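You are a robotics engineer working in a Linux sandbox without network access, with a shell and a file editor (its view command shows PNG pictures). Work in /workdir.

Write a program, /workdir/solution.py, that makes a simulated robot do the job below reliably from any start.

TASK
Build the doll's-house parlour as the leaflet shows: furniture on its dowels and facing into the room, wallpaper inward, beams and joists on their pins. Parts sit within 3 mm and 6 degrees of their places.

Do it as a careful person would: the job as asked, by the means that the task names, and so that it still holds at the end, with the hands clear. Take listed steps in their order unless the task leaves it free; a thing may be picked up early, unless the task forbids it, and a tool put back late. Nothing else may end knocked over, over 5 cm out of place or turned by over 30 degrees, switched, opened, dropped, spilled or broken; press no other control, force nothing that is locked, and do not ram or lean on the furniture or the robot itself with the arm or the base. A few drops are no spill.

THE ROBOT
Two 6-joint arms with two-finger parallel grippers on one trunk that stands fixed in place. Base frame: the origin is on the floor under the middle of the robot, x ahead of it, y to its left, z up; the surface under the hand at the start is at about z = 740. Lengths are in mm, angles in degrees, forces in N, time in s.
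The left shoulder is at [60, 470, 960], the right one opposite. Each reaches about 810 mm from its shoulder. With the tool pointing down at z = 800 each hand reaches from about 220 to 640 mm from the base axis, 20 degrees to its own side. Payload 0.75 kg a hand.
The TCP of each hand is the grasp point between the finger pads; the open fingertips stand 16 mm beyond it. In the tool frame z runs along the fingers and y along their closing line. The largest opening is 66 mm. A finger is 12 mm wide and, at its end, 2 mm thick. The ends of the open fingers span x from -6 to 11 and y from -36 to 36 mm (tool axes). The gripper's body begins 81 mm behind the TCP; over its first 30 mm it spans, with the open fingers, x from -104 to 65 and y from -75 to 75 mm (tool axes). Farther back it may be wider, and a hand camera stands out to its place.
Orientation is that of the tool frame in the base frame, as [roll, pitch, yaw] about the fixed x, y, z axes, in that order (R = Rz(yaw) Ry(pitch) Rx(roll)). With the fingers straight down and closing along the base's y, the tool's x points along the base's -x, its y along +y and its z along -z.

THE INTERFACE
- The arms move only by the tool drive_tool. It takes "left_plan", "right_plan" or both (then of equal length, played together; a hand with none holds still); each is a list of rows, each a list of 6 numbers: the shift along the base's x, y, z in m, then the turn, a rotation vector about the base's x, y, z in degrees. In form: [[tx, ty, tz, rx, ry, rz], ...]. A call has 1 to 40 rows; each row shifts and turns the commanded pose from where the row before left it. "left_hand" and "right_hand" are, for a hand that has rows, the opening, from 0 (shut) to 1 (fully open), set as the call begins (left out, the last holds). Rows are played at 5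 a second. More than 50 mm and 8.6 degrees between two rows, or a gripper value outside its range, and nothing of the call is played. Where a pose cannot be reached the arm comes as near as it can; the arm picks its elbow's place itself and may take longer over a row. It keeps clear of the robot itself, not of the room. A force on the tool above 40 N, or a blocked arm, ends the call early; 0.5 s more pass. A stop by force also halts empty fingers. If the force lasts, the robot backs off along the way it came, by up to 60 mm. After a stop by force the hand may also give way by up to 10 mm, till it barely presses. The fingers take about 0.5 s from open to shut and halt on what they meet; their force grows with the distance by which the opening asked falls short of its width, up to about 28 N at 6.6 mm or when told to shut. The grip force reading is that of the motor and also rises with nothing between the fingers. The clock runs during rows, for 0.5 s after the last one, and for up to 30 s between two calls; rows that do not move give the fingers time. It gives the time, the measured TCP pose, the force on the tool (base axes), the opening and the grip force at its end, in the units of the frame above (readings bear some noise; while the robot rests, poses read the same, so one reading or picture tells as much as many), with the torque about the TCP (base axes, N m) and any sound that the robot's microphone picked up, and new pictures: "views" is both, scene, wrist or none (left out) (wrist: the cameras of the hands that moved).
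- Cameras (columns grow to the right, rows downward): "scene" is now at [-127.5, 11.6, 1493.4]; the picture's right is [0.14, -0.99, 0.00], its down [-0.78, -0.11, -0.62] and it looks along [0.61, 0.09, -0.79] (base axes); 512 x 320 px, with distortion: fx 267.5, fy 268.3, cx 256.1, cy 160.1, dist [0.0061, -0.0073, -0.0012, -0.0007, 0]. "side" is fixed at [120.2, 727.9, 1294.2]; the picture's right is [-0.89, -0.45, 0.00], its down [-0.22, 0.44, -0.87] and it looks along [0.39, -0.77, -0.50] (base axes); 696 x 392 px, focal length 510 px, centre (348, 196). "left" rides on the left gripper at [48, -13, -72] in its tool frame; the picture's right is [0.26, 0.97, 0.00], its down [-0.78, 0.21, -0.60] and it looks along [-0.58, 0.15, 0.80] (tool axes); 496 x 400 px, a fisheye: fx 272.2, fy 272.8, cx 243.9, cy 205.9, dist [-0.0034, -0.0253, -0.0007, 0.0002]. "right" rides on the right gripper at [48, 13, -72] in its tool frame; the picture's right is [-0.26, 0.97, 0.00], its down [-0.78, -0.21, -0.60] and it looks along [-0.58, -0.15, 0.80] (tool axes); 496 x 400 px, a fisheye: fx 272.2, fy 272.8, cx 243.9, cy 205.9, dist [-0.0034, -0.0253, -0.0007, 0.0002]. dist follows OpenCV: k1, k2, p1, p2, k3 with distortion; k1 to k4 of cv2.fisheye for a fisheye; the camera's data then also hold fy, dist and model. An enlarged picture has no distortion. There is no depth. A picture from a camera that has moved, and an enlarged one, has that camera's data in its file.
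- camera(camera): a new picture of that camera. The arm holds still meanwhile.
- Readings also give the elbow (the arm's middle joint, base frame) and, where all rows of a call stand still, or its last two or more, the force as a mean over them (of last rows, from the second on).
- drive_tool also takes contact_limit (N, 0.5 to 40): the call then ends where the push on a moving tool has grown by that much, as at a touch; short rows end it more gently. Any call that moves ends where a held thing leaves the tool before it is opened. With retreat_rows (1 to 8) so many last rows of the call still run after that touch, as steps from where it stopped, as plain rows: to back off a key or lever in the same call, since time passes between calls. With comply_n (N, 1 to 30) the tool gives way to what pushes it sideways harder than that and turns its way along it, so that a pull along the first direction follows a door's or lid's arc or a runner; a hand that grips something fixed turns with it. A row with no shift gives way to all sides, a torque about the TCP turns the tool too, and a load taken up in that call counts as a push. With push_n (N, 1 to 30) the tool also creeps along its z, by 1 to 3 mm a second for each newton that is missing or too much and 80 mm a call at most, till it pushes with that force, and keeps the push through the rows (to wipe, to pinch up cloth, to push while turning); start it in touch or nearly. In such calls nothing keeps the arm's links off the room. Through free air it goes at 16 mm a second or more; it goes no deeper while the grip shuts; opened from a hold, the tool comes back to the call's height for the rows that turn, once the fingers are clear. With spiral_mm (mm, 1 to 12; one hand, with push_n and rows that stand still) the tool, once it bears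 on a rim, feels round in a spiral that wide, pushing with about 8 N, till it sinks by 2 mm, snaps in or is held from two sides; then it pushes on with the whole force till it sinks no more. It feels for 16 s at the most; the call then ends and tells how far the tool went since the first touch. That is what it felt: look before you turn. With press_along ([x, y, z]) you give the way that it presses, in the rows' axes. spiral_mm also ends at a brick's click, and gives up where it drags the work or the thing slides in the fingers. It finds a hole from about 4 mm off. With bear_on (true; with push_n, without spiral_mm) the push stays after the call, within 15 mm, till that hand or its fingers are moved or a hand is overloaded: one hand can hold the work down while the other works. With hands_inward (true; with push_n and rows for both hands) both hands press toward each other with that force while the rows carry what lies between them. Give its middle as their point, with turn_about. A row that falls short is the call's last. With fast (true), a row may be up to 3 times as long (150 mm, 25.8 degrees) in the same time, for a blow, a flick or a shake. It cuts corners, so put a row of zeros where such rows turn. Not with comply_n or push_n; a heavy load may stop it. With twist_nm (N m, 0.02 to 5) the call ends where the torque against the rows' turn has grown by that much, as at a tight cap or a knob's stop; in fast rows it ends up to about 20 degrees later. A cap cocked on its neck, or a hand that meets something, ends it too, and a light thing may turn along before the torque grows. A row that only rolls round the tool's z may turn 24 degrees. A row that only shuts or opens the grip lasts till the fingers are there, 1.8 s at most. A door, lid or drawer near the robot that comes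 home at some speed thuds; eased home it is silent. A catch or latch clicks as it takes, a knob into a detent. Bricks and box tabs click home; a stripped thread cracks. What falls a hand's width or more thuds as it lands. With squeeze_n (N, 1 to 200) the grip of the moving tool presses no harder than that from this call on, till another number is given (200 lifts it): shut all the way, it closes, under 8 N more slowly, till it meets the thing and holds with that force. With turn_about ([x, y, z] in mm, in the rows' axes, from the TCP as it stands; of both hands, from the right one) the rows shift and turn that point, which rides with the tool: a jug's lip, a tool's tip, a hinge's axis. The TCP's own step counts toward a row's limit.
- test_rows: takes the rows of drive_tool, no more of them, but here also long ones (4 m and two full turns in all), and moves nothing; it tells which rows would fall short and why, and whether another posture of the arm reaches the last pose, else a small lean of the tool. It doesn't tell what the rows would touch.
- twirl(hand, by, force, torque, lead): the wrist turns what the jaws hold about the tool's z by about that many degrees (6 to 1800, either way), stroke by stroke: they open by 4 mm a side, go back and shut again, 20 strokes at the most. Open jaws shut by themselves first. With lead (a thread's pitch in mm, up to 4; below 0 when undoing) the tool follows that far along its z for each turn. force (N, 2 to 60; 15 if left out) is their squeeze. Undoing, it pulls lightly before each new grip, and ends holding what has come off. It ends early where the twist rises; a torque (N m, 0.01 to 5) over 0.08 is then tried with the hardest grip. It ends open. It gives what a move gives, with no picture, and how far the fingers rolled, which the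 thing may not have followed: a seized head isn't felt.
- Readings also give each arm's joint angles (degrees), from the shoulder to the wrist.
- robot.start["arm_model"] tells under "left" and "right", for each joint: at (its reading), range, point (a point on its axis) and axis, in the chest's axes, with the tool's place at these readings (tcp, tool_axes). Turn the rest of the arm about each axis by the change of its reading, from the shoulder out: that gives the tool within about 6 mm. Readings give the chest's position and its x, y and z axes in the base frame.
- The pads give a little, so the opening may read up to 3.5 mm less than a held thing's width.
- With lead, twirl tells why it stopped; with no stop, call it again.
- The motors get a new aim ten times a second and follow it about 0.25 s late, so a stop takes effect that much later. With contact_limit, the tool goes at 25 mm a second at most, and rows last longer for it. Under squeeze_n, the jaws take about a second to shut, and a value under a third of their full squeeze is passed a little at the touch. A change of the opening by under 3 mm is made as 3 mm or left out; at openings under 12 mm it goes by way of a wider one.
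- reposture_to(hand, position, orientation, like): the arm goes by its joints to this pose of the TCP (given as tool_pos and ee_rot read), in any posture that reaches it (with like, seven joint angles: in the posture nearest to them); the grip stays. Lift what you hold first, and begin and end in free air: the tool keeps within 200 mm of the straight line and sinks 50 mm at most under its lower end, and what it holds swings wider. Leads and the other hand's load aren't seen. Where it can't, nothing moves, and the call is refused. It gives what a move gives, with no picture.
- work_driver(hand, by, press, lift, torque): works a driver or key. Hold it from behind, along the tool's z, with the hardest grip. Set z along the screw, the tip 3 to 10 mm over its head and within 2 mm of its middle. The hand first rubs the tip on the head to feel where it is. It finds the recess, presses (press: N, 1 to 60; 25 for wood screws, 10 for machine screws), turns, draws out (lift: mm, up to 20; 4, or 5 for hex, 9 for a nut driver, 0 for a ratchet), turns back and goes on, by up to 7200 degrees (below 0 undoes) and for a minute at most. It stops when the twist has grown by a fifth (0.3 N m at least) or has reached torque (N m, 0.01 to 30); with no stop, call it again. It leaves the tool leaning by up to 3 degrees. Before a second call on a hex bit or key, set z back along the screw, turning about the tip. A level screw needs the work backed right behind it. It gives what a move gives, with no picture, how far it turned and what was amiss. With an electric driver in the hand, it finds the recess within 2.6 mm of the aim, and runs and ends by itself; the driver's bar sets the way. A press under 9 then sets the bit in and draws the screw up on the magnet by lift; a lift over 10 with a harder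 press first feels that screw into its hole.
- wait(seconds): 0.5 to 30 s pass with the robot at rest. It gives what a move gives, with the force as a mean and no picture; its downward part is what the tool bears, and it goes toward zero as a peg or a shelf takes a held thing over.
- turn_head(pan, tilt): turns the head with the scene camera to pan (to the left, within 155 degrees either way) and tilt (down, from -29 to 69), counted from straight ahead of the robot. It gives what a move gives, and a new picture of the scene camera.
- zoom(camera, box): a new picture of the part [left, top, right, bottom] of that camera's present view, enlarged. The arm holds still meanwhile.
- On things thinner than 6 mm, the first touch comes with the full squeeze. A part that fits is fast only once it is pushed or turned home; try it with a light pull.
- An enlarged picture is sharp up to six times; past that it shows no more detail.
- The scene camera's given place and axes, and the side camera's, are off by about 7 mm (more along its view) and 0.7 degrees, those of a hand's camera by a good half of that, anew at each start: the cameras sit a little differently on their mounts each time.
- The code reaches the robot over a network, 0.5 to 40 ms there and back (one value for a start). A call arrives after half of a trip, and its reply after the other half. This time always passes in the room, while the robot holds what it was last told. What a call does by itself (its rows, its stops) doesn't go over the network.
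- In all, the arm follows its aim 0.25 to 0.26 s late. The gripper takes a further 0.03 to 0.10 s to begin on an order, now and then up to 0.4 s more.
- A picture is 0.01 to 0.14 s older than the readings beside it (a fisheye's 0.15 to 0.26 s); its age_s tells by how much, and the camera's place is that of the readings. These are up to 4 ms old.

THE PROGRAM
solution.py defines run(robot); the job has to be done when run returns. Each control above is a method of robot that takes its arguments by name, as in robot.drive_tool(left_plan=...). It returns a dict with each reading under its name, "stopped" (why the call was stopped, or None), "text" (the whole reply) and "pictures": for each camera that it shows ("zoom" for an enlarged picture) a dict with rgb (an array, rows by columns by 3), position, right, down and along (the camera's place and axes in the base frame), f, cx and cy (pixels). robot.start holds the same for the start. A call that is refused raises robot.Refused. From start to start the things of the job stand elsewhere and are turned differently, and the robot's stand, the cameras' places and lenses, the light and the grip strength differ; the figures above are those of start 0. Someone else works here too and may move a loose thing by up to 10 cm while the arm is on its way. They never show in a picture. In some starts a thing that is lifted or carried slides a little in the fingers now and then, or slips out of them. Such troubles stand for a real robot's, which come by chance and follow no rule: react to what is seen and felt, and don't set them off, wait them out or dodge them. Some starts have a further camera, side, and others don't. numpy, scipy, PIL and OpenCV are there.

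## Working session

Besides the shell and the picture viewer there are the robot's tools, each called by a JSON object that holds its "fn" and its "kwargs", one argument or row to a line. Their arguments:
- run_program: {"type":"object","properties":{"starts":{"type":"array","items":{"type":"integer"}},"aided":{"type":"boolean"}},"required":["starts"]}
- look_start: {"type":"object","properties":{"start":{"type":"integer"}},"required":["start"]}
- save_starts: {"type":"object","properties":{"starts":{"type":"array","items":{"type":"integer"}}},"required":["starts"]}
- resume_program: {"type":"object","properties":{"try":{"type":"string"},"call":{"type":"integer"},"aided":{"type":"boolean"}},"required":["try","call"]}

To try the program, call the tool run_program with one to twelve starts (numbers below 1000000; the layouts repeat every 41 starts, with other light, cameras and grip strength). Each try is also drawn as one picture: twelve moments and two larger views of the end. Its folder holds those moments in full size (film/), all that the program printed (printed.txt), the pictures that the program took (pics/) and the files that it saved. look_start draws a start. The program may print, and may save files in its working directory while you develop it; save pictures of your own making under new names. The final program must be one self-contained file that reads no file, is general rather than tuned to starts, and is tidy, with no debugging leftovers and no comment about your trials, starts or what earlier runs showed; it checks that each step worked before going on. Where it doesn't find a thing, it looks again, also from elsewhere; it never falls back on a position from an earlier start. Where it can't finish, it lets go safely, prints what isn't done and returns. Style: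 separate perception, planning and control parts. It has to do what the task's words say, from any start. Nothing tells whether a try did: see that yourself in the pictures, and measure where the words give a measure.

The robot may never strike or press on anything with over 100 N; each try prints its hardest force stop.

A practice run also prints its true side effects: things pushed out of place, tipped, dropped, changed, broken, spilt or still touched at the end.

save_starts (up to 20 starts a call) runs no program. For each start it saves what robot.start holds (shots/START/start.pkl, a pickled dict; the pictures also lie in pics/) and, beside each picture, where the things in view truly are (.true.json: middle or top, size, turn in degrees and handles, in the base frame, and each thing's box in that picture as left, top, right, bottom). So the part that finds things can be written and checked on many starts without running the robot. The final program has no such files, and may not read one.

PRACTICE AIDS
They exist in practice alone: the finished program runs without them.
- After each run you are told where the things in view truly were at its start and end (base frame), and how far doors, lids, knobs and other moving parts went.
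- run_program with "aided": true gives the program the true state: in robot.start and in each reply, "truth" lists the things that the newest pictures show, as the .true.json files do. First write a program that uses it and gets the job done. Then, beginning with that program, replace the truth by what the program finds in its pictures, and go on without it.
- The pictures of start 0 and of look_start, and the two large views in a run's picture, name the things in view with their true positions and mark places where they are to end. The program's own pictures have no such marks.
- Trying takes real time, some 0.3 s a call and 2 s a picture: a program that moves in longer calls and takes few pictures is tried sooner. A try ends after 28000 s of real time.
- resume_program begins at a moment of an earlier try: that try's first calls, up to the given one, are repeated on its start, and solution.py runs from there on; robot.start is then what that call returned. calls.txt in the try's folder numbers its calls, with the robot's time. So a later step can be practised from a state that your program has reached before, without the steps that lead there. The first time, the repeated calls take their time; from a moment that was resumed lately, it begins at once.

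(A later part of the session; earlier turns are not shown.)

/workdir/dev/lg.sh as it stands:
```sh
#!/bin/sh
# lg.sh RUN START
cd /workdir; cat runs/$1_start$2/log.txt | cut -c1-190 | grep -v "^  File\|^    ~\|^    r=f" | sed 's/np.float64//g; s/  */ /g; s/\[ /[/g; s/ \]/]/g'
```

```bash
cd /workdir && cat src/23_world.py src/30_paths.py; sed -n 1,150p src/31_grasps.py
```

```text
class Hold:
    """A hand's grasp on a part, as the tool's pose in the part's frame.

    Approach and gape are the tool's pose and its opening just before the fingers shut,
    and play is by how much the shut fingers may stand wider than the part.
    """

    def __init__(self, hand, grasp, width, weakness, scoop=None):
        self.hand, self.grasp, self.width, self.weakness = hand, grasp, width, weakness
        self.approach, self.gape, self.play = (grasp, self.opening, 4.5) if scoop is None else (scoop, SCOOP_GAPE, 12)

    @property
    def opening(self):
        return min(self.width + PLAY, FULL_OPENING)

    @property
    def gripping(self):
        return self.hand.opening > 0.8


class Part(Body):
    """A loose part: where it is, how it is held, and which place it fills."""

    def __init__(self, kind, at):
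        super().__init__(kind, SHAPES[kind], at)
        self.hold, self.place = None, None
        self.feet = np.array([(x, 0, self.shape.low[2]) for x in (self.shape.low[0], self.shape.high[0])])

    @property
    def holder(self):
        return self.hold and self.hold.hand

    @property
    def corners(self):
        return apply(self.pose, self.shape.points)

    @property
    def on_bench(self):
        return self.corners[:, 2].min() < BENCH_TOP / 2


class World:
    """What is known of the bench and the arms, in the kit frame. The mat can slide, so the bench has a pose too."""

    def __init__(self, kit, hands):
        self.reckoning, self.hands, self.parts = Reckoning(kit), hands, []
        self.bench = Body("bench", BENCH_SHAPE)
        self.fixtures = FIXTURES + [self.bench]

    def shift_kit(self, M):
        """Take in that the mat has slid by a motion, with all that is on it."""
        self.reckoning.shift_kit(M)
        for thing in [self.bench] + [part for part in self.parts if part.on_bench]:
            thing.pose = inverse(M) @ thing.pose
        self.refresh()

    def tool(self, hand):
        return self.reckoning.tool(hand.side, hand.q)

    def links(self, hand):
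        bend, shift = self.reckoning.errors(hand.side, hand.q)
        return inverse(self.reckoning.kit) @ pose(shift) @ link_poses(hand.side, hand.q + bend)

    def other(self, hand):
        return next(h for h in self.hands if h is not hand)

    def load(self, hand):
        return next((part for part in self.parts if part.holder is hand), None)

    def held(self):
        return [part for part in self.parts if part.hold]

    def loose(self):
        return [part for part in self.parts if not part.hold and not part.place]

    def besides(self, *things):
        """The fixtures and the parts, but for some."""
        return [thing for thing in self.fixtures + self.parts if thing not in things]

    def vacant(self, slot):
        return all(np.linalg.norm(gap(slot, part.pose)[:3] * (1, 0.4, 1)) > 15 for part in self.parts)

    def unseat(self, part):
        if part.place:
            part.place.part, part.place = None, None

    def forget(self, part):
        self.unseat(part)
        self.parts.remove(part)

    def refresh(self, _reply=None):
        for hand in self.hands:
            self.reckoning.arrive(hand.side, hand.q)
        for part in self.held():
            part.pose = self.tool(part.holder) @ inverse(part.hold.grasp)

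    def put(self, part, at):
        """Give a part a new pose. If it is held, it rides with the hand from there on."""
        part.pose = at
        if part.hold:
            part.hold.grasp = inverse(at) @ self.tool(part.holder)

    def finger_masks(self, hand, tool=None):
        tool = self.tool(hand) if tool is None else tool
        return [Body("finger", FINGER_MASKS[s], tool @ pose((0, s * hand.opening / 2, 0))) for s in (-1, 1)]

    def arm_masks(self, hand):
        links = self.links(hand)
        return (self.finger_masks(hand) + [Body("palm", PALM_MASKS[hand.side], links[5])]
                + [Body("link", shape, links[k]) for k, shape in LINK_MASKS.items()])


# ======================================================================================
# Planning: clearance and paths
# ======================================================================================

SURROUNDINGS = [(np.array([brick((0, 60), (-310, 345), (0, 330))], float), pose((155, 0, BENCH_TOP), turn(24 * Y))),
                (np.array([brick((40, 340), (425, 660), (BENCH_TOP, 50)),
                           brick((140, 340), (-640, -460), (BENCH_TOP, 35)),
                           brick((-700, 600), (-760, -650), (-100, 900))], float), np.eye(4))]
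TRUNK = np.array([brick((-100, 180), both(600), (600, 842))]
                 + [brick((-100, 150), side * 470 + both(55), (600, 1015)) for side in (-1, 1)], float)


class Obstacles:
    """Boxes to keep clear of, from a list of (corners of pieces, pose)."""

    def __init__(self, groups):
        low = np.vstack([corners.min(1) for corners, _ in groups])
        high = np.vstack([corners.max(1) for corners, _ in groups])
        poses = np.array([T for corners, T in groups for _ in corners])
        self.half, self.axes = (high - low) / 2, poses[:, :3, :3]
        self.centre = np.einsum("kij,kj->ki", self.axes, (low + high) / 2) + poses[:, :3, 3]
        self.extent = np.einsum("kij,kj->ki", np.abs(self.axes), self.half)

    def clearance(self, pieces, poses, cap):
        """For each pose, the least gap (at most cap) between the pieces and the boxes."""
        if not len(poses):
            return np.zeros(0)
        corners = np.einsum("nij,mcj->nmci", poses[:, :3, :3], pieces, optimize=True) + poses[:, None, None, :3, 3]
        low, high = corners.min(2), corners.max(2)
        near = np.flatnonzero(((self.centre + self.extent > low.min((0, 1)) - cap)
                               & (self.centre - self.extent < high.max((0, 1)) + cap)).all(1))
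        apart = np.maximum(np.abs((low + high)[:, :, None] / 2 - self.centre[near])
                           - (high - low)[:, :, None] / 2 - self.extent[near], 0)
        n, m, k = np.nonzero((apart ** 2).sum(-1) < cap ** 2)
        least, k = np.full(len(poses), float(cap)), near[k]
        if len(n):
            c = ((corners[n, m] - self.centre[k, None]) @ self.axes[k]).astype(np.float32)
            edges = c[:, [2, 1, 4, 5, 6, 7]] - c[:, [0, 0, 0, 1, 2, 3]]
            faces = np.cross(edges[:, [0, 0, 0, 1, 1]], edges[:, [1, 2, 5, 2, 5]])
            own = np.eye(3, dtype=np.float32)
            axes = np.concatenate([faces, np.broadcast_to(own, (len(c), 3, 3)),
                                   np.cross(edges[:, :, None], own).reshape(-1, 18, 3)], 1)
            length = np.linalg.norm(axes, axis=2)
            shadow = c @ axes.transpose(0, 2, 1)
            gaps = np.maximum(shadow.min(1), -shadow.max(1)) - (np.abs(axes) @ self.half[k, :, None])[..., 0]
            np.minimum.at(least, n, np.where(length > 1e-3, gaps / (length + 1e-9), -np.inf).max(1))
        return least


class Space:
    """The room that one arm has, with what it carries. Its joint angles are the true ones."""

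    def __init__(self, side, kit, bend, obstacles, opening, load=None):
        self.side, self.kit, self.bend, self.obstacles = side, kit, bend, obstacles
        self.pieces, self.swung = hand_pieces(side, opening), None
        if load is not None:
            self.pieces = np.vstack([self.pieces, load])
            self.swung = np.vstack([apply(motion(np.r_[0, 0, 0, angle * Y], PAD), load) for angle in both(12)])

    def joints(self, tools):
        return backward(self.side, self.kit @ tools)

    def tools(self, q):
        return inverse(self.kit) @ forward(self.side, q)

    def reaches(self, q, margin=0.0):
        return within_limits(q - self.bend, margin) & (q[..., 2] > JOINT_LOW[2] - 2 + margin)

    def clearance(self, q, cap=40):
        links = inverse(self.kit) @ link_poses(self.side, np.atleast_2d(q))
        return np.minimum(self.obstacles.clearance(self.pieces, links[:, 5], cap),
                          self.obstacles.clearance(FOREARM, links[:, 2], cap))

    def strides(self, q):
        """How far the hand's quickest corner goes between postures."""
        tools = forward(self.side, q)
        corners = np.einsum("nij,cj->nci", tools[:, :3, :3], self.pieces[:, [0, 3, 5, 6]].reshape(-1, 3))
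        return np.linalg.norm(np.diff(corners + tools[:, None, :3, 3], axis=0), axis=2).max(1)

    def line(self, a, b, step=10):
        """Postures from a to b, straight in the joints."""
        length = self.strides(np.linspace(a, b, 5)).sum()
        return np.linspace(a, b, int(length / step) + 2)

    def straight(self, a, b, step=5):
        """Postures that take the tool straight from pose a to pose b."""
        count = int(np.linalg.norm(gap(a, b) * (1, 1, 1, 2, 2, 2)) / step) + 2
        return self.joints(np.array([blend(a, b, share) for share in np.linspace(0, 1, count)]))

    def _ways_out(self, q):
        """Short ways from a posture into freer air: up, back along the fingers and toward the shoulder."""
        tool, ways = self.tools(q), [q[None]]
        inward = unit((apply(inverse(self.kit), SHOULDER * (1, self.side, 1)) - tool[:3, 3]) * (1, 1, 0))
        for rise, back, pull in ((50, 0, 0), (110, 0, 0), (170, 0, 0), (40, 50, 0), (110, 60, 0),
                                 (0, 60, 0), (0, 40, 110)):
            for more in (0, 15, 40, 80):
                way = self.straight(tool, shifted(tool, rise * Z - back * tool[:3, 2] + (pull + more) * inward), 12)
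                if self.reaches(way[2:]).all() and np.abs(np.diff(way, axis=0)).max() < 15:
                    ways.append(way)
                    break
        return ways

    def _weigh(self, way, least):
        """A way, its clearances, and a cost for its time and its narrows. A load may swing in the fingers, or fall."""
        room = clear = self.clearance(way)
        if clear.min() < least:
            return way, clear, np.inf
        cost = 1 / pace_for(clear)
        if self.swung is not None:
            tools = self.tools(way)
            room = np.minimum(clear, self.obstacles.clearance(self.swung, tools, 34) + 6)
            cost += 0.03 * (tools[:, 2, 3] / 250) ** 2
        cost += np.maximum(1 - room / 14, 0) ** 2 + 0.3 * (1 - room / 40) ** 2
        return way, clear, self.strides(way) @ cost[1:]

    def _join(self, out, via, back):
        """The weighed way that takes one way out, passes a posture, and ends with another way out, reversed."""
        middle = self._weigh(np.vstack([self.line(out[0][-1], via)[1:], self.line(via, back[0][-1])[1:]]),
                             min(out[1][-1] - 1.2, back[1][-1] - 1.2, 6))
        return (np.vstack([out[0], middle[0], back[0][-2::-1]]), np.r_[out[1], middle[1], back[1][-2::-1]],
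                out[2] + middle[2] + back[2])

    def route(self, start, goal):
        """A clear way between two postures and its clearances, or None."""
        ends = self.clearance(np.array([start, goal]))
        best = self._weigh(self.line(start, goal), min(ends.min() - 1.2, 3))
        if best[2] < 1.3 * self.strides(best[0]).sum() / pace_for(40) + 6:
            return best[:2]
        outs, ins = ([w for w in (self._weigh(way, min(end - 1.2, 2)) for way in self._ways_out(q)) if w[2] < np.inf]
                     for q, end in zip((start, goal), ends))
        pairs = sorted(itertools.product(outs, ins),
                       key=lambda p: p[0][2] + p[1][2] - 1.6 * (p[0][1][-1] + p[1][1][-1]))[:14]
        random, lead = np.random.default_rng(1), None
        for attempt, (out, back) in zip(range(250), itertools.cycle(pairs)):
            via, scatter = (out[0][-1] + back[0][-1]) / 2, random.normal(size=6) * (10, 14, 14, 25, 18, 35)
            if attempt >= 36 and lead:
                out, via, back = lead[0], lead[1] + 0.4 * scatter, lead[2]
            elif attempt >= len(pairs):
                via += scatter + (0, -12, 0, 0, 0, 0)
            via = np.clip(via, JOINT_LOW + 8, JOINT_HIGH - 8)
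            tried = self._join(out, via, back)
            if tried[2] < best[2]:
                best, lead = tried, (out, via, back)
            if attempt >= 4 and best[2] < pairs[0][0][2] + pairs[0][1][2] + 22 or attempt >= 70 and best[2] < np.inf:
                break
        return best[:2] if best[2] < np.inf else None


def pace_for(clearance):
    """Millimetres a row at which the soft arm still keeps to its path closely enough."""
    return np.clip(1.3 * np.asarray(clearance, float), 6, 52)


# ======================================================================================
# Planning: where the parts go, and how they can be held
# ======================================================================================

class Place:
    """Where a part of some kind belongs.

    Entry is how far above its seat it begins to engage, early how far above the seat it may
    be let go (being guided by then), and aside how it is steered round things on its way down.
    """

    def __init__(self, kind, at, entry, early=0, aside=0 * X):
        self.kind, self.pose, self.entry, self.early, self.aside = kind, at, entry, early, aside
        self.part = None

    def suits(self, at, leniency=1.0):
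        """Whether a part at some pose lies closely enough."""
        turns, middle = self.pose @ SYMMETRIES[self.kind], SHAPES[self.kind].middle
        angle = min(np.linalg.norm(gap(turned, at)[3:]) for turned in turns) if self.kind != "table" else lean_of(at)
        off = apply(at, middle) - apply(self.pose, middle)
        return np.linalg.norm([*off[:2], max(off[2], 0)]) < 2.6 * leniency and angle < 4.5 * leniency

    def takes(self, part):
        """Count a part as set here, if it suits."""
        if self.suits(part.pose):
            self.part, part.place = part, self
        return self.part is part


def leaflet_steps():
    """The places, grouped in the steps of the leaflet."""
    def on_dowels(kind, x, y, yaw):
        return Place(kind, upright(x, y, FLOOR_TOP, yaw), 6.5)

    def in_slots(kind, x, y, yaw, aside=0 * X):
        return Place(kind, upright(x, y, FLOOR_TOP, yaw), POST_HEIGHT, 40, aside)

    eaves = FLOOR_TOP + POST_HEIGHT
    return [[on_dowels("fireplace", 52, 0, -90), on_dowels("dresser", 52, 61, -90), on_dowels("clock", 53, -63, -90)],
            [on_dowels("table", -18, 32, -90), on_dowels("armchair", -14, -42, -125)],
            [Place("post", upright(x, y, FLOOR_TOP, -90), 11) for x, y in SOCKETS],
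            [in_slots("long wall", 65, 0, -90, 1.8 * X)],
            [in_slots("window wall", 0, 100, 0), in_slots("door wall", 0, -100, 180)],
            [Place("beam", upright(x, 0, eaves, -90), 11, 5) for x in (65, -65)],
            [Place("joist", upright(0, y, eaves + BEAM_HEIGHT, 0), 9.4, 3) for y in (36, -36)]]


PAD_POINTS = np.array([(x, 0, z) for x in np.linspace(-1, 8, 7) for z in np.linspace(-0.5, 13.5, 10)])


class Pinch:
    """A block of a part, in some frame, on whose two faces across one axis the pads can bear."""

    def __init__(self, axis, xs, ys, zs, frame=None, cost=0.0):
        self.axis, self.spans, self.cost = axis, np.sort([xs, ys, zs], axis=1), cost
        self.frame = np.eye(4) if frame is None else frame
        self.width, self.tiny = np.ptp(self.spans[axis]), np.ptp(self.spans, axis=1).max() < 10

    def weakness(self, tools):
        """For tool poses in the part's frame: a cost for how little of the pads bears, infinite if it is too little."""
        tools, margin = inverse(self.frame) @ tools, 0.3 + 3 * np.eye(3)[self.axis]
        pads = PAD_POINTS @ tools[:, :3, :3].transpose(0, 2, 1) + tools[:, None, :3, 3]
        bears = ((pads > self.spans[:, 0] - margin) & (pads < self.spans[:, 1] + margin)).all(2)
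        count = bears.sum(1) + 1e-9
        spread = np.linalg.norm(PAD_POINTS - (bears @ PAD_POINTS / count[:, None])[:, None], axis=2)
        strength = (spread * bears).sum(1) / count
        good = (count > 7.5) & (strength > 1.5) if self.tiny else (count > 13) & (strength > 2.3)
        return np.where(good & (np.abs(tools[:, self.axis, 1]) > 0.97),
                        self.cost + 0.8 * (5 - strength) + 1.5 * (1 - count / len(PAD_POINTS)), np.inf)


def by_faces(xs, ys, zs, axes=(0, 1)):
    return [Pinch(axis, xs, ys, zs) for axis in axes]


def by_corners(xs, ys, zs):
    """Pinches on two opposite upright edges of a block."""
    angle, half = np.degrees(np.arctan2(np.ptp(ys), np.ptp(xs))), np.hypot(np.ptp(xs), np.ptp(ys)) / 2
    return [Pinch(0, both(half), both(2.5), zs, upright(np.mean(xs), np.mean(ys), 0, yaw), 2.5) for yaw in both(angle)]


def by_pin(x, radius, zs):
    return [Pinch(0, both(radius), both(radius), zs, upright(x, 0, 0, yaw), 3.0) for yaw in range(-45, 46, 15)]


def wall_pinches(half, clear):
    sides = [Pinch(1, (clear * s, half * s), both(2), (0, WALL_HEIGHT)) for s in (-1, 1)]
    return [Pinch(1, both(half), both(2), (90, WALL_HEIGHT))] + sides


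PINCHES = {
    "clock": [p for block in ((both(9.9), both(6.8), (64.4, 84.9)), (both(7.4), (-5.2, 6.2), (22, 64.4)))
              for p in by_faces(*block) + by_corners(*block)],
    "fireplace": by_faces(both(26), (-4.9, 8.9), (8.2, 48.2), [0]) + by_corners(both(26), (-4.9, 8.9), (8.2, 48.2))
                 + by_faces(both(28), both(8.95), (48.2, 51.8))
                 + [Pinch(1, (16 * s, 26 * s), (-4.9, 8.9), (8.2, 48.2)) for s in (-1, 1)]
                 + [p for xs in ((-26, -16), (16, 26)) for p in by_corners(xs, (-4.9, 8.9), (8.2, 38.2))],
    "dresser": [Pinch(0, both(23), (-1.8, 8.9), (36, 79)), Pinch(1, both(23), (-1.8, 8.9), (36, 76)),
                Pinch(1, both(23), (-4.85, 8.9), (76.2, 78.9))] + by_faces(both(23), both(8.9), (0, 36))
               + by_corners(both(23), (-1.8, 8.9), (36, 76)) + by_corners(both(23), both(8.9), (0, 36)),
    "armchair": [Pinch(0, both(16.8), both(15), (0, 27)), Pinch(0, both(16.8), (9.7, 15.3), (20, 43)),
                 Pinch(1, both(16), (9.2, 15.8), (28, 43))],
    "table": [Pinch(0, both(21), both(3), (26, 33)), Pinch(0, both(13.65), both(3), (0, 7.9)),
              Pinch(2, (8, 20), both(8), (26, 33))],
    "post": [Pinch(0, both(8.75), both(8.75), (0, POST_HEIGHT))],
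    "long wall": wall_pinches(94.3, 64), "door wall": wall_pinches(59.2, 29), "window wall": wall_pinches(59.2, 29),
    "beam": (by_faces((0, 108.8), both(9), (0, BEAM_HEIGHT), (1, 2))
             + by_pin(36, 2.35, (BEAM_HEIGHT, BEAM_HEIGHT + 8.8))),
    "joist": by_faces((0, 74), both(6.5), (0, 8.7), (1, 2)),
    "post rack": [Pinch(0, -145 + both(16), 272 + both(96), (1, 14))],
    "rails": [Pinch(1, (-45, 40), y + both(3.9), (1, 7.8)) for y in (-330, -220.3)]}


def weakness_of(kind, tools, width):
    """A cost for each of some grasps of one width, which allows for the part sliding down a little."""
    def least(poses):
        return np.min([np.full(len(tools), 9)]
                      + [pinch.weakness(turned @ poses) for pinch in PINCHES[kind] if abs(pinch.width - width) < 4.5
                         for turned in (SYMMETRIES[kind] if len(tools) == 1 else [np.eye(4)])], 0)

    return 0.7 * least(tools) + 0.2 * least(pose(5 * Z) @ tools) + 0.1 * least(pose(10 * Z) @ tools)


class Grasps:
    """The ways to hold a kind of part: tool poses in its frame, their widths and a cost for weakness.

    Grasps of one family differ only by a symmetry of the part.
    """

    def __init__(self, kind):
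        self.kind, self.own = kind, Obstacles([(SHAPES[kind].blocks, np.eye(4))])
        poses, width, cost = (np.concatenate(c) for c in zip(*map(self._on_block, PINCHES[kind])))
        copies = len(SYMMETRIES[kind])
        self.poses = (SYMMETRIES[kind][:, None] @ poses).reshape(-1, 4, 4)
        self.width, self.cost, self.families = np.tile(width, copies), np.tile(cost, copies), len(poses)

    def _on_block(self, pinch):
        axis, width, tiny = pinch.axis, pinch.width, pinch.tiny
        closing, across = np.eye(3)[axis], np.eye(3)[axis - 1]
        offsets = np.arange(-7.5, 8, 1.25) if tiny else np.array([-7.5, -3.5, 0, 3.5, 7.5])
        steps = [[span.mean()] if k == axis else span.mean() + offsets if np.ptp(span) <= 13 else
                 np.linspace(*span + (3, -3), int(np.clip(np.ptp(span) / 7, 1, 8)) * 2 - 1)
                 for k, span in enumerate(pinch.spans)]
        turns = [np.c_[np.cross(y, z), y, z] for y in (closing, -closing)
                 for z in [turn(angle * closing) @ across for angle in range(0, 360, 10)]]
        poses = pinch.frame @ np.array([pose(spot - R @ PAD, R) for spot in itertools.product(*steps) for R in turns])
        poses = poses[np.isfinite(pinch.weakness(poses))]
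        fingers = hand_pieces(1, width + (3.5 if tiny else 1))[:4]
```

```bash
cd /workdir && dev/lg.sh 046 264 | grep -m1 -B14 -A50 "At the post" | cut -c1-200; echo; echo ======; dev/lg.sh 046 267 | grep -B5 -A8 "PRINT At" | cut -c1-200
```

```text
 fit#108 post free d [-1.4 -0.6 0.1 -0.2 0.7 -1.1] ('sh 0.64 b338', [133, 76]) at [-145.8 297.9 14.] lean 0.3 yaw -90.4 ERR [0.4 -0.6 -0.] tilt 0/0 yaw -90/-91
 glide l by [-0.6 10. -17.] err [-1. 1.2 -0.3 0.1 0.1 0.1] F [0. 0. -0.] op 31.3
 fit#109 post free d [-0. -0.5 0. 0. 0. 0.5] ('sh 0.57 b199', [141]) at [-145.9 297.3 14.] lean 0.4 yaw -89.9 ERR [0.3 -1.2 0.] tilt 0/0 yaw -90/-91
 glide l by [0.7 5.6 -11.7] err [0.8 -1. 0.1 -0. -0.2 -0.] F [2. -1. -1.] op 31.3
 fit#110 post free d [-0.1 0.1 0. 0.1 0. -0.3] ('sh 0.41 b69', [113]) at [-145.9 297.4 14.] lean 0.5 yaw -90.2 ERR [0.3 -1.2 0.] tilt 0/0 yaw -90/-91
 rec1 post faint
 open l 0 -> 17.2 grip 23.8 F [1. 0. -1.]
 open l 0 -> 17.2 grip 24.0 F [2. -1. -0.]
 closed left 17.5 17.2 c416
 glide l by [0. -2. 31.5] err [-1.3 2.2 0.3 0.2 0. 0.3] F [-2. 2. -1.] op 17.2
 fit#111 post held d [-0.1 0.7 0.5 0.4 0.4 -0.3] ('sh 0.40 b84', [94, 17]) at [-145.6 297.7 45.9] lean 0.8 yaw -90.2 ERR [0.7 -1.4 -0.1] tilt 1/0 yaw -90/-90
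 rec2 post faint
 fit#112 post held d [0. 0. 0. 0. 0. 0.] ('sh 0.33 b-27', [79, 13]) at [-145.6 297.7 45.9] lean 0.8 yaw -90.2 ERR [0.7 -1.4 -0.1] tilt 1/0 yaw -90/-90
 rec3 post ABSENT
PRINT At the post: the post does not show in the left hand
REVIEW c418
 KIT True moved [-0.03 0.07 0.02] at [-82.45 0.01 -0.23] F 0 0 c419
PART post c422 cpu 151 wall 1374
 plan post -0.4 ['l w18 at[1 0 47] tilt30 az90'] 1.3s
 fit post [-65. -100. 18.] c422
 route l 26 rows clear [40 40 40 40 40 40 40 40 40 40 40 40 33] 0.3s
 travel l err [-0.19 2.13 1.19 0.15 0.32 0.3] q [50. 52. 52. 26. 54. 129.] t 778 c424
 look l [-1.72 0.94 -1.35 0.36 0.25 -0.21] sd [0.31 0.24 0.22 0.08 0.08 0.05]
 fit#113 post held d [-0.3 0. 1.5 0.1 0.5 -0.2] ('sh 0.42 b25', [85, 69]) at [-67.7 -96.5 43.2] lean 1.2 yaw 89.9 ERR [-1.5 0.2 0.2] tilt 1/1 yaw 90/90
 rec4 post faint
 fit#114 post held d [0. 0. 0. 0. 0. 0.] ('sh 0.38 b-26', [65, 73]) at [-67.7 -96.5 43.2] lean 1.2 yaw 89.9 ERR [-1.5 0.2 0.2] tilt 1/1 yaw 90/90
 rec5 post ABSENT
PRINT At the post: the post does not show in the left hand
REVIEW c425
 KIT True moved [0.03 0.01 -0.02] at [-82.42 0.02 -0.24] F 0 0 c426
PART post c429 cpu 158 wall 1407
 LAY ASIDE post c429
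 plan post -0.5 ['l w18 at[1 0 46] tilt29 az-91'] 2.7s
 plan post -0.5 ['l w18 at[1 0 46] tilt29 az-91'] 1.6s
 plan post -0.5 ['l w18 at[1 0 46] tilt29 az-91'] 1.0s
 plan post -0.5 ['l w18 at[1 0 46] tilt29 az-91'] 0.4s
 fit post [-145. 194. 14.] c429
 route l 23 rows clear [40 38 31 34 40 40 40 40 40 40 40 36 34 27 29 34 39 40 40 40 40 30 13] 0.1s
 travel l err [1.61 -1.06 2.02 -0.39 -0.05 -0.04] q [51. 31. 94. -15. 80. -34.] t 796 c431
 fit#115 post held d [-0.6 -0.9 -0.9 -0.3 0.6 0.4] ('sh 0.43 b90', [99, 28]) at [-143.8 191.7 39.] lean 1.0 yaw -89.7 ERR [0.3 -0. 1.] tilt 1/1 yaw -90/-90
 rec6 post faint
 fit#116 post held d [0.1 0.1 -0.3 0.1 -0.1 0.1] ('sh 0.42 b82', [94, 28]) at [-143.7 191.8 38.7] lean 0.9 yaw -89.6 ERR [0.3 0. 0.7] tilt 1/1 yaw -90/-90
 rec7 post faint
 look r [-0.65 -0.79 -0.44 -0.24 0.11 0.03] sd [0.88 0.68 0.83 0.09 0.13 0.13]
 fit#117 post held d [0. 0. -0.1 0. -0. -0.1] ('sh 0.42 b84', [95, 28]) at [-143.5 191.6 38.6] lean 0.9 yaw -89.8 ERR [0.5 -0.1 0.6] tilt 1/1 yaw -90/-90
 rec8 post faint
 fit#118 post held d [0. 0. -0. 0. -0. -0.] ('sh 0.42 b79', [93, 28]) at [-143.5 191.6 38.6] lean 0.9 yaw -89.8 ERR [0.5 -0.1 0.6] tilt 1/1 yaw -90/-90
 rec9 post faint
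 glide l by [-2.1 1.8 -8.6] err [-0.1 -0.4 -2.6 0.1 0.2 0.] F [1. -2. -0.] op 17.2
 look r [-0.31 0.2 0.19 -0.08 -0.06 0.] sd [0.86 0.65 0.79 0.09 0.13 0.12]
 fit#119 post held d [-0.1 0.1 -0. 0. 0. 0.] ('sh 0.40 b50', [92, 21]) at [-145.2 193.7 27.5] lean 0.2 yaw -90.0 ERR [0.4 -0.8 0.5] tilt 0/0 yaw -90/-90
 rec10 post faint
 fit#120 post held d [0. 0. -0. 0. -0. -0.1] ('sh 0.40 b43', [91, 21]) at [-145.2 193.7 27.4] lean 0.2 yaw -90.0 ERR [0.4 -0.8 0.4] tilt 0/0 yaw -90/-90
 rec11 post ABSENT
PRINT At the post: the post does not show in the left hand
REVIEW c438
 KIT True moved [0.02 -0.05 0.01] at [-82.4 -0.03 -0.23] F 0 0 c439
 GONE [('long wall', array([97., 272., 54.]))]
 rec12 long wall GONE ERR [6.8 1. -0.1] tilt 2/5 yaw -90/-90
 fit#121 long wall free d [-0.6 0. -0.1 0. -0.8 -0.3] ('sh 0.79 b21', [18]) at [88.3 270.7 -0.1] lean 0.8 yaw -90.3 ERR [-3.4 -0.7 -0.3] tilt 1/5 yaw -90/-90
 fit#122 long wall free d [0. 0. 0. 0. 0. 0.] ('sh 0.29 b-73', [73]) at [-305.1 -92. 102.6] lean 163.7 yaw 91.2 ERR [-410.9 -360.3 -2.9] tilt 164/5 yaw 91/-90
 SEARCH long wall None c448
 route r 10 rows clear [40 40 40 40 40 40 40 40 40 40] 0.0s
 travel r err [-1.45 1.34 -0.6 0.04 0.11 -0.08] q [55. 22. 79. -14. 57. 26.] t 823 c449
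 look r [1.83 -0.38 0.65 0.09 -0.29 0.05] sd [0.37 0.39 0.38 0.07 0.08 0.07]

======
 plan long wall 8.6 ['l w4 at[-13 0 99] tilt49 az-91'] 5.3s
 route l 11 rows clear [40 40 40 40 40 40 40 40 40 17 10] 0.1s
 look l [-1.32 1.2 -1.54 0.16 0.29 -0.13] sd [0.46 0.49 0.43 0.08 0.09 0.07]
 GONE [('long wall', array([97., 272., 54.]))]
 rec2 long wall GONE ERR [6.6 1.1 -0.3] tilt 2/5 yaw -89/-90
PRINT At the long wall: the long wall has been moved
REVIEW c461
 KIT True moved [-0.01 0.1 0.] at [-81.45 0.03 -0.13] F 0 0 c462
 route l 8 rows clear [40 40 40 40 40 40 40 40] 0.0s
 fit#117 long wall free d [5.5 0.1 0.3 -0.1 -4.3 -0.3] ('sh 0.82 b183', [89]) at [94.4 270.8 0.3] lean 4.3 yaw -90.3 ERR [-1.2 -0.2 -0.1] tilt 4/5 yaw -90/-90
PART long wall c471 cpu 174 wall 1599
 plan long wall 8.5 ['l w4 at[-13 0 99] tilt50 az-87'] 3.3s
 route l 11 rows clear [40 40 40 40 40 40 40 40 29 12 7] 0.1s
 look l [-1.14 0.84 -1.37 0.18 0.15 -0.2] sd [0.44 0.44 0.4 0.08 0.08 0.07]
--
 plan window wall 4.1 ['l w4 at[36 0 90] tilt30 az-95'] 2.8s
 route l 13 rows clear [40 40 40 40 40 40 40 40 40 40 27 11 7] 0.0s
 travel l err [1.56 -0.91 0.11 -0.16 -0.16 0.11] q [12. 32. 85. 31. 66. 85.] t 1048 c568
 fit#137 window wall free d [0. 0. 0. 0. 0. 0.] ('sh 0.43 b-12', [35, 113]) at [24.6 272. -0.1] lean 2.5 yaw -90.6 ERR [5.2 0.2 -0.4] tilt 3/5 yaw -91/-90
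 rec3 window wall BAD ABSENT
PRINT At the window wall: the window wall is not where it was
REVIEW c569
 KIT True moved [-0.01 -0.13 0.01] at [-81.45 -0.02 -0.13] F 0 0 c570
 route l 10 rows clear [40 40 40 40 40 40 40 40 40 40] 0.0s
 fit#138 window wall free d [3.6 -1. 0.1 -0.2 -4. -0.4] ('sh 0.87 b208', [75]) at [24.8 271.6 0.1] lean 4.0 yaw -90.4 ERR [-0.8 -0.2 -0.3] tilt 4/5 yaw -90/-90
PART window wall c579 cpu 215 wall 1930
 plan window wall 4.1 ['l w4 at[36 0 90] tilt30 az-84'] 1.9s
 route l 13 rows clear [40 40 40 40 40 40 40 40 40 40 25 11 7] 0.1s
 travel l err [1.54 -0.21 2.36 0.3 -0.31 0.21] q [13. 26. 95. 33. 57. 79.] t 1062 c582
--
PART door wall c629 cpu 229 wall 2089
 plan door wall 9.5 ['l w4 at[40 0 90] tilt70 az-89', 'r w4 at[-36 0 76] tilt20 az-0'] 5.8s
 route l 11 rows clear [40 40 40 40 40 40 40 40 24 11 7] 0.0s
 travel l err [-1.23 0.65 -1.06 -0.16 0.17 0.01] q [-12. 36. 111. 66. 83. 30.] t 1150 c632
 fit#149 door wall free d [0.4 -0.2 0.2 8.5 -0.5 -179.6] ('sh 0.87 b1147', [188, 189]) at [-44.7 271.9 0.2] lean 3.3 yaw -89.9 ERR [-0.5 0.3 -0.1] tilt 3/3 yaw -90/-90
PRINT At the door wall: the door wall lies otherwise than was thought
REVIEW c633
 KIT True moved [-0.02 -0.02 0.] at [-81.44 0.06 -0.13] F 0 0 c634
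 route l 10 rows clear [21 40 40 40 40 40 40 40 40 40] 0.1s
PART door wall c638 cpu 234 wall 2113
 plan door wall 6.7 ['l w4 at[-40 0 47] tilt60 az-88', 'r w4 at[0 0 99] tilt30 az-0'] 2.0s
 route l 20 rows clear [40 40 40 40 40 40 40 40 40 40 40 40 40 40 40 40 37 16 8 7] 0.0s
 travel l err [0.57 -0.98 -0.58 -0.12 0.05 -0.05] q [-9. 35. 113. 63. 72. -150.] t 1165 c641
 fit#150 door wall free d [-0.1 0. -0.1 0.1 0. -0.1] ('sh 0.81 b799', [133, 179]) at [-44.8 272. 0.1] lean 3.3 yaw -90.0 ERR [-0.7 0.3 -0.2] tilt 3/3 yaw -90/-90
```

```bash
cd /workdir && cat src/27_finder.py; sed -n 1,40p dev/w3.py; grep -n "^PAD\|PLAY =\|PLAY,\|SCOOP_GAPE =" src/*.py | head
```

```text
STANDING = spread_of((2.5, 2.5, 0.7), (1, 2, 4))
SEATED = spread_of((1, 1, 2), 1.5)
FALLEN = spread_of(6, 4)
WALLS, TIMBERS = ("door wall", "window wall", "long wall"), ("beam", "joist")

# What each slot of the racks and rails may hold, in the order in which the head sees them.
SLOTS = ([[("post", upright(-145, y, 14, -90))] for y in (194, 246, 298, 350)]
         + [[(kind, upright(x, 272, 0, yaw)) for yaw in (-90, 90) for kind in WALLS] for x in (-45, 25, 95)]
         + [[(kind, upright(x, -275, 7.8, -90))]
            for kind, x in (("joist", -37), ("joist", 6), ("beam", 54), ("beam", 102))])
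RACK_DEPTHS = {"post": 11, **dict.fromkeys(WALLS, 17.3)}

# The parts of the kit, those first that are least easily taken for others.
INVENTORY = {"long wall": 1, "door wall": 1, "window wall": 1, "table": 1, "fireplace": 1, "beam": 2,
             "post": 4, "clock": 1, "armchair": 1, "joist": 2, "dresser": 1}


def flipped(shape, at):
    """The poses of a part turned over or about, in which it may look much the same."""
    return [at @ motion(np.r_[0, 0, 0, 180 * axis], shape.middle) for axis in (X, Y, Z)]


def rarity(at):
    """What speaks against a pose: parts mostly stand, sometimes lie, and seldom stand on their heads."""
    return 8 * (lean_of(at) > 25) + 30 * (lean_of(at) > 150)


class Sighting:
    """What a Fit says of a part: that it shows clearly, or is absent, or (hidden, or faint) neither."""

    def __init__(self, fit):
        self.clear = fit is not None and fit.backing > 4 and fit.share > 0.55
        self.absent = fit is not None and (fit.backing < -3 or fit.backing > 4 and fit.share < 0.4)


class Finder:
    """Finds the parts, and notices when one has gone from where it was."""

    SURE, LIKELY = 1.1, 0.45

    def __init__(self, world, eyes):
        self.world, self.eyes = world, eyes

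    def missing(self):
        return [kind for kind, count in INVENTORY.items()
                for _ in range(count - sum(part.name == kind for part in self.world.parts))]

    def overview(self):
        return [self.eyes.from_head(brick((-240, 150), ys, (0, 60))) for ys in ((-650, -100), (-270, 270), (100, 650))]

    def _fit_best(self, part, views, guesses):
        """Fit a part at some (bonus, pose, doubt), and leave it at the best if the views back that. Returns its Fit."""
        before, fitted = part.pose, []
        for bonus, part.pose, doubt in guesses:
            at, fit = self.eyes.try_fit(part, views, doubt)
            if fit:
                fitted.append((bonus + fit.worth, at, fit))
        _, at, fit = max(fitted, key=lambda entry: entry[0], default=(0, before, None))
        self.world.put(part, at if fit and fit.backing > 4 else before)
        return fit

    def locate(self, part, views, doubt, rivals=(), flips=False):
        """Measure a part. Returns a Sighting.

        Some rivals, as (pose, doubt), are tried too, and so is the part turned about or over,
        if flips are asked for and one of them looks likelier.
        """
        guesses = [(12, part.pose, doubt)] + [(0, *rival) for rival in rivals]
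        if flips:
            evidence = [Evidence(view, self.world.besides(part)) for view in views]
            poses = [part.pose] + flipped(part.shape, part.pose)
            scores = [sum(e.test(part.shape, at, 3, 1.4)[0] for e in evidence) for at in poses]
            guesses += [(0, at, STANDING) for score, at in zip(scores, poses) if score > scores[0] + 0.15]
        return Sighting(self._fit_best(part, views, guesses))

    def survey(self, wall, views):
        """Measure a fallen wall in views from several sides, and tell whether it shows in them."""
        ground = self.world.besides(wall)
        evidences = [Evidence(view, ground) for view in views]
        self.locate(wall, views, FALLEN,
                    [(at, FALLEN) for _, at in wall_guesses(wall.name, evidences, wall.middle, ground)])
        turned = [wall.pose @ motion(np.r_[0, 0, 0, angle * Y], wall.shape.middle) for angle in (90, 180, 270)]
        self.locate(wall, views, SEATED, [(at, FALLEN) for at in turned])
        return sum(evidence.test(wall.shape, wall.pose)[0] for evidence in evidences) > self.SURE

    def _adopt(self, evidence, kind, poses, doubt, least):
        """Take a part into the world at the best of some poses, if the picture gives it at least some score."""
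        part = Part(kind, poses[0])
        poses = poses + [twin for at in poses if lean_of(at) > 150 for twin in flipped(part.shape, at)[:2]]
        guesses = [(40 * evidence.test(part.shape, at, 2, 1)[0] - rarity(at), at, doubt) for at in poses]
        fit = self._fit_best(part, [evidence.view], guesses)
        if not fit or fit.backing < 8 or evidence.test(part.shape, part.pose)[0] < least:
            return None
        self.world.parts.append(part)
        return part

    def check_slots(self):
        racks, rails = (self.eyes.from_head(brick(*span))
                        for span in (((-165, 100), (175, 370), (0, 120)), ((-50, 120), (-390, -160), (0, 20))))
        for slot in SLOTS:
            tried = {kind: [] for kind, _ in slot if kind in self.missing()}
            if not tried or not self.world.vacant(slot[0][1]):
                continue
            evidence = Evidence(racks if slot[0][1][1, 3] > 0 else rails, self.world.besides())
            for kind, at in slot:
                ways = itertools.product(range(-96, 97, 12), (-8, -4, 0, 4, 8)) if kind in TIMBERS else [(0, 0)]
                if kind in tried:
                    tried[kind] += [evidence.test(SHAPES[kind], at @ upright(along, 0, 0, yaw), 8, 1.5)
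                                    for along, yaw in ways]
            kind = max(tried, key=lambda k: max(score for score, _ in tried[k]))
            poses = [at for _, at in distinct(kind, tried[kind], 2)]
            if kind in TIMBERS:
                poses += [rest for at in poses for rest in settled(SHAPES[kind], at, self.world.fixtures, 12)]
            self._adopt(evidence, kind, poses, STANDING, self.LIKELY)

    def search(self, kind, views):
        """Look for one part in some views, and take it into the world if it is found."""
        shape, ground = SHAPES[kind], self.world.besides()
        doubt, least = (FALLEN, 2 * self.LIKELY) if kind in WALLS else (STANDING, self.LIKELY)
        spots = [(*spot, evidence) for evidence in (Evidence(view, ground) for view in views)
                 for spot in evidence.spots(shape, 4)]
        tried, best = [], (0, None, None)
        for strength, spot, evidence in sorted(spots, key=lambda s: -s[0]):
            fresh = all(np.linalg.norm(spot - other) > 0.45 * shape.radius for other in tried)
            if fresh and len(tried) < 5 and best[0] < self.SURE and strength > 0.12:
                tried.append(spot)
                guesses = likely_poses(kind, evidence, spot, ground)
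                if guesses and guesses[0][0] > best[0]:
                    best = guesses[0][0], guesses, evidence
        score, guesses, evidence = best
        if score < 0.6 * least:
            return None
        middle = apply(guesses[0][1], shape.middle)
        if not evidence.view.fisheye:
            evidence = Evidence(self.eyes.from_head(middle + np.array(brick(*[both(shape.radius)] * 3))), ground)
        if score < self.SURE:
            guesses = distinct(kind, guesses + likely_poses(kind, evidence, middle, ground), 7)
        return self._adopt(evidence, kind, [at for _, at in guesses], doubt, least)

    def find_missing(self, views):
        found = [self.search(kind, views) for kind in self.missing()]
        return [part for part in found if part]

    def gone(self, parts, views):
        """Those of some parts that the views show gone from where they were, or out of their places."""
        fits = [self.eyes.try_fit(part, views, SEATED if part.place else STANDING / 3) for part in parts]
        return [part for part, (at, fit) in zip(parts, fits)
                if fit and fit.size > 18
                and (fit.backing < -3 or fit.backing > 4 and part.place and not part.place.suits(at, 1.5))]
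from lib import *
import pickle
from multiprocessing import Pool
rows=pickle.load(open('falls.pkl','rb'))
def mkview(d):
    v=View.__new__(View);v.__dict__.update(d);v.rgb=np.float32(v.rgb)
    T={'f':FINGER_MASKS,'p':PALM_MASKS,'l':LINK_MASKS};v.masks=[Body('m',T[a][b],P) for (a,b),P in d['masks']];return v
def get(f):
    r=pickle.load(open(f,'rb'));steps=leaflet_steps();B=unpack(r['state'],None,steps)
    return r,B,steps,[mkview(v) for v in r['views']],r['close'] and mkview(r['close'])
def err(kind,at,t): return '%s tilt %.0f/%d yaw %.0f/%d'%((apply(at,SHAPES[kind].middle)-t['centre']).round(),lean_of(at),t['tilt'],yaw_of(at),t['yaw'])
def one(k):
    r,B,steps,views,close=get(rows[k]);kind,t=r['kind'],r['truth']
    if t['centre'][2]<-100: return ''
    t0=time.time();ground=B.world.besides();ev=[Evidence(v,ground) for v in views]
    spots=sorted([(*s,e) for e in ev for s in e.spots(SHAPES[kind],2)],key=lambda s:-s[0]);out='%d %s spots %s t%.1f\n'%(k,kind,[('%.2f'%s[0],int(np.linalg.norm((s[1]-t['centre'])[:2]))) for s in spots[:4]],time.time()-t0)
    t0=time.time();g=wall_guesses(kind,[Evidence(close,ground)],spots[0][1],ground)
    for s,at in g[:2]: out+='    %.3f %s\n'%(s,err(kind,at,t))
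    return out+'    t%.1f'%(time.time()-t0)
if __name__=='__main__':
    with Pool(2) as P:
        for o in P.imap(one,[int(a) for a in sys.argv[1:]] or range(len(rows))): print(o.replace('\n    t',' t'))
src/15_arm.py:76:PAD, PLAY, SCOOP_GAPE = np.array([3.0, 0, 6.5]), 14.0, 58.0
src/23_world.py:16:        return min(self.width + PLAY, FULL_OPENING)
src/31_grasps.py:50:PAD_POINTS = np.array([(x, 0, z) for x in np.linspace(-1, 8, 7) for z in np.linspace(-0.5, 13.5, 10)])
src/33_plans.py:204:                pieces = hand_pieces(taker.side, min(width + PLAY, FULL_OPENING))
```

```bash
cd /workdir && cat dev/rec.py | head -40; sed -n 228,345p src/20_vision.py; cat dev/lib.py | head -60
```

```text
# ---------------- records for offline tuning (with the truth, when aided) ----------------
os.makedirs('rec',exist_ok=True);_S['truth']={};_S['rec']=0;_S['learn']=[]
def _kind(t): return next((v for n,v in KINDS.items() if n in t['name']),None)
def _tr(r,st,s,control,**k):
    for t in r.get('truth') or []:
        if 'O' not in _S: break
        _S['truth'].setdefault(_S['calls'],[]).append(t)
    if 'O' not in _S and r.get('truth'):
        if os.path.exists('/workdir/dev/origin.txt') and _S['calls']>12: _S['O']=np.loadtxt('/workdir/dev/origin.txt')
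        c=[t for t in r['truth'] if 'clock' in t['name']]
        if c and _S['calls']<12: _S['O']=np.array([round((c[0]['centre'][0]+92)/10)*10,round((c[0]['centre'][1]+352)/10)*10,750.]);log('ORIGIN',_S['O'])
_wrap(Link,'call',_tr)
def true_of(part):
    bp=_S['B'].world.bench.pose;cen=lambda t:apply(bp,t['centre']-_S['O'])
    for c in range(_S['calls'],_S['calls']-3,-1):
        ts=[t for t in _S['truth'].get(c,[]) if _kind(t)==part.name]
        if ts:
            t=min(ts,key=lambda t:np.linalg.norm(cen(t)-part.middle))
            if np.linalg.norm(cen(t)-part.middle)<45 or c==_S['calls']-2: return dict(centre=cen(t),yaw=t['yaw'],tilt=t['tilt'],age=_S['calls']-c)
def tdesc(part):
    t=true_of(part)
    return '' if t is None else 'ERR %s tilt %.0f/%d yaw %.0f/%d'%((part.middle-t['centre']).round(1),lean_of(part.pose),t['tilt'],yaw_of(part.pose),t['yaw'])
_MASKS={id(s):('f',k) for k,s in FINGER_MASKS.items()}|{id(s):('p',k) for k,s in PALM_MASKS.items()}|{id(s):('l',k) for k,s in LINK_MASKS.items()}
def _vd(v): return {**v.__dict__,'rgb':v.rgb.astype(np.uint8),'masks':[(_MASKS[id(m.shape)],m.pose) for m in v.masks]}
def _snap(part,views):
    d=pack(_S['B'],_S['steps']);d['head']={**d['head'],'rgb':None};d['lenses']=[l and {**l,'rgb':None} for l in d['lenses']]
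    return pickle.dumps(dict(state=d,index=_S['B'].world.parts.index(part),views=[_vd(v) for v in views],call=_S['calls']))
def _save(st,part,**k):
    _S['rec']+=1;d=pickle.loads(st);d.update(k,after=part.pose,truth=true_of(part));pickle.dump(d,open('rec/%03d.pkl'%_S['rec'],'wb'));return _S['rec']
def _loc(r,st,s,p,views,doubt,rivals=(),flips=False):
    t=true_of(p);bad=t is not None and t['age']<2 and (np.linalg.norm(p.middle-t['centre'])>2.5 or abs(lean_of(p.pose)-t['tilt'])>3.5)
    if bad or not r.clear: log('   rec%d'%_save(st,p,what='locate',doubt=doubt,rivals=rivals,flips=flips),p.name,'BAD'*int(bad),'' if r.clear else 'ABSENT' if r.absent else 'faint')
_wrap(Finder,'locate',_loc,lambda s,p,views,*a,**k:_snap(p,views))
def _gn(r,st,s,ps,views):
    for p in r: log('   rec%d'%_save(_snap(p,views),p,what='gone'),p.name,'GONE',tdesc(p))
_wrap(Finder,'gone',_gn)
                      + 1.8 * np.where(own, alike, 1).min(0) + (~own * (1.25 * alike - 2.2 * spilt)).sum(0) - 8.1)

    def jacobian(self, pivot):
        """Pixels that each point moves across its edge per mm and per degree about pivot."""
        return np.c_[self.gradient, np.radians(np.cross(self.points - pivot, self.gradient))]

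    def match(self, predicted, width):
        """For each point: where its edge lies, near the predicted offset, and the odds that it shows there."""
        weight = self.odds * np.exp(-((self.place - predicted[:, None]) / width) ** 2)
        odds = weight.sum(1)
        return (weight * self.place).sum(1) / (odds + 1e-12), odds

    def support(self, predicted, width):
        """How well the picture backs each row of predicted offsets."""
        blurred = maximum_filter1d(np.log(1 + self.odds / 0.05) / 3, 2 * int(width) + 1, axis=1)
        blurred = gaussian_filter1d(blurred, max(width, 0.8), axis=1)
        blurred[:, [0, -1]] = 0
        index = np.clip(np.rint((predicted - self.offsets[0]) * 2), 0, len(self.offsets) - 1).astype(int)
        return blurred[np.arange(len(self)), index] @ self.trust


class Fit:
    """A rigid motion about a pivot that brings model edges onto picture edges.

    Slacks hold, for each outline, the covariance of what its view alone may be off by. Backing is
    above 0 as far as the pictures show the edges there, and below 0 as far as they don't.
    """

    def __init__(self, outlines, slacks, pivot, prior, offset, widths, start):
        self.twist, self.own = start, np.zeros((len(outlines), 6))
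        jacobians = [o.jacobian(pivot) for o in outlines]
        for width in widths:
            grams, pulls, self.counts, backing = [], [], [], 0.0
            for outline, J, slack, own in zip(outlines, jacobians, slacks, self.own):
                place, odds = outline.match(J @ (self.twist + own), width)
                sure = odds / (odds + 0.08)
                backing += np.log((odds + 0.04) / 0.15) @ outline.trust
                weighted = J.T * sure * outline.trust / (1.5 * width ** 2)
                damping = np.linalg.inv(np.eye(6) + weighted @ J @ slack)
                grams.append(damping @ weighted @ J)
                pulls.append(damping @ weighted @ place)
                self.counts.append(float(sure @ outline.trust))
            self.information = sum(grams)
            self.twist = np.linalg.solve(self.information + prior, sum(pulls) - prior @ offset)
            self.own = [slack @ (pull - gram @ self.twist) for slack, pull, gram in zip(slacks, pulls, grams)]
        self.covariance = np.linalg.inv(self.information + prior)
        self.count, self.backing, self.size = sum(self.counts), backing, sum(o.trust.sum() for o in outlines)
        self.worth = 0.6 * backing - 0.5 * (offset + self.twist) @ prior @ (offset + self.twist)
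        self.share = self.count / max(self.size, 1e-6)
        self.motion = motion(self.twist, pivot)


def align(outline_of, move, pivot, covariance, rounds=4, slack_of=lambda view: np.zeros((6, 6))):
    """Fit edges, given the covariance of the motion about pivot that may be needed.

    outline_of() gives the present outlines and move(M) shifts the model by M.
    Returns the last Fit, or None where too little of the model is in view.
    """
    prior, total, fit = np.linalg.inv(covariance), np.eye(4), None
    doubt, random = covariance, np.random.default_rng(0)
    for _ in range(rounds):
        outlines = [o for o in outline_of() if len(o) >= 8]
        if not outlines:
            return None
        jacobians, slacks = [o.jacobian(pivot) for o in outlines], [slack_of(o.view) for o in outlines]
        J = np.vstack(jacobians)
        spread = np.percentile(np.sqrt(((J @ doubt) * J).sum(1)), 80)
        loose = max(np.median(np.sqrt(((j @ slack) * j).sum(1))) for j, slack in zip(jacobians, slacks))
        for o in outlines:
            o.search(int(np.clip(2.6 * np.hypot(spread, loose) + 2, 4, 48)))
        offset = twist_of(total, pivot)
        starts, width = [np.zeros(6)], max(spread, 1.0)
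        if spread > 1.5:
            starts, width = _likely_twists(outlines, jacobians, doubt, spread, random), 1.5 + spread / 12
        widths = np.geomspace(1.3 * np.hypot(width, min(loose, 2)), 0.7, 6)
        fits = [Fit(outlines, slacks, pivot, prior, offset, widths, start) for start in starts]
        fit = max(fits, key=lambda f: f.worth)
        move(fit.motion)
        total = fit.motion @ total
        travel = np.percentile(np.abs(J @ fit.twist), 90)
        if travel < 0.7 and spread < 3:
            break
        doubt = doubt * min(1.0, (0.5 + 0.2 * travel) / max(spread, 1e-6)) ** 2
    return fit


def _likely_twists(outlines, jacobians, covariance, spread, random):
    """Search the motions that the covariance allows; returns the few best that differ."""
    root, J = np.linalg.cholesky(covariance), np.vstack(jacobians)
    units = random.normal(size=(int(np.clip(250 * spread, 500, 4000)), 6)) * 1.15
    units[0] = 0
    best = units[:1]
    for share, width in ((0.3, 0.3), (0.12, 0.18), (0.05, 0.08), (0, 0.05)):
        twists = units @ root.T
        value = sum(o.support((twists @ j.T).astype(np.float32), max(1.0, width * spread * 2))
                    for o, j in zip(outlines, jacobians)) - (units ** 2).sum(1)
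        best = units[np.argsort(-value)[:40]]
        units = np.vstack([best, np.repeat(best, 15, 0) + share * random.normal(size=(600, 6))])
    kept = []
    for twist in best @ root.T:
        if all(np.std(J @ (twist - other)) > 1.5 for other in kept):
            kept.append(twist)
    return kept[:4]


def spread_of(shift, angle):
    """Covariance of a motion from the deviations of its shifts and turns."""
    return np.diag(np.r_[np.broadcast_to(shift, 3), np.broadcast_to(angle, 3)].astype(float) ** 2)


def locate_camera(view, landmarks, others, covariance, carried=()):
    """Correct view.pose, and the bodies carried with the camera, by bodies whose poses are known."""
    def move(M):
        for thing in (view, *carried):
            thing.pose = inverse(M) @ thing.pose

    return align(lambda: [Outline(view, landmarks, [*others, *carried])], move, view.pose[:3, 3].copy(), covariance)

import sys,glob,pickle,time,os,json
sys.path.insert(0,'/workdir/dev')
for _f in sorted(glob.glob('/workdir/src/*.py')): exec(compile(open(_f).read(),_f,'exec'))
exec(os.environ.get('SET',''))
from mont import mont
from truth import things
np.set_printoptions(precision=2,suppress=True,linewidth=170)
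def origin(s):
    w=[t for t in things(s) if 'post' in t['name']]
    return pose((w[0]['centre'][0]+145,w[0]['centre'][1]-194,750))
def start(s): return pickle.load(open(f'/workdir/shots/{s}/start.pkl','rb'))
def draw(view,outs,scale=2):
    im=cv2.resize(view.rgb[...,::-1].clip(0,255).astype(np.uint8),None,fx=scale,fy=scale,interpolation=cv2.INTER_CUBIC)
    for o in outs:
        if not len(o): continue
        o.search(4);pl,su=o.match(np.zeros(len(o)),0.8)
        for q,s in zip(o.pixels,su):
            cv2.circle(im,tuple(np.rint(((q+.5)*scale-.5)*4).astype(int)),3,(0,255,0) if s>0.08 else (0,0,255),-1,cv2.LINE_AA,2)
    return im
gam=lambda im:(255*(im/255.)**0.6).astype(np.uint8)
KINDS={'fireplace':'fireplace','dresser':'dresser','clock':'clock','armchair':'armchair','table':'table','post':'post','long wall':'long wall','door':'door wall','window':'window wall','beam':'beam','joist':'joist'}
def pointing(az,tilt,roll=0): return turn(az*Z)@turn(-tilt*Y)@np.diag([-1.,1,-1])@turn(roll*Z)
class FakeHand:
    def __init__(s,n):
        s.name,s.side,s.opening=n,SIDES[n],66;s.q=backward(s.side,pose((330,480*s.side,1040),pointing(0,0)))
def fake_world(s):
    K=origin(s);w=World(K,[FakeHand(n) for n in SIDES])
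    for t in things(s):
        k=next(v for n,v in KINDS.items() if n in t['name']);R=turn(t['yaw']*Z)
        w.parts.append(Part(k,pose(np.array(t['centre'])-K[:3,3]-R@SHAPES[k].middle,R)))
    return w
def gdesc(h,P=np.eye(4)):
    T=P@h.grasp;z=T[:3,2];return '%s w%.0f at%s tilt%.0f az%.0f'%(h.hand.name[0],h.width,apply(h.grasp,PAD).round().astype(int),np.degrees(np.arccos(-z[2])),np.degrees(np.arctan2(z[1],z[0])))
exec(open('/workdir/dev/state.py').read())
def load(run,call=None):
    run=glob.glob('/workdir/runs/%03d_*'%run)[0];call=call or max(int(f[:-4]) for f in os.listdir(run+'/st'));steps=leaflet_steps()
    return unpack(pickle.load(open('%s/st/%d.pkl'%(run,call),'rb')),None,steps),steps
```

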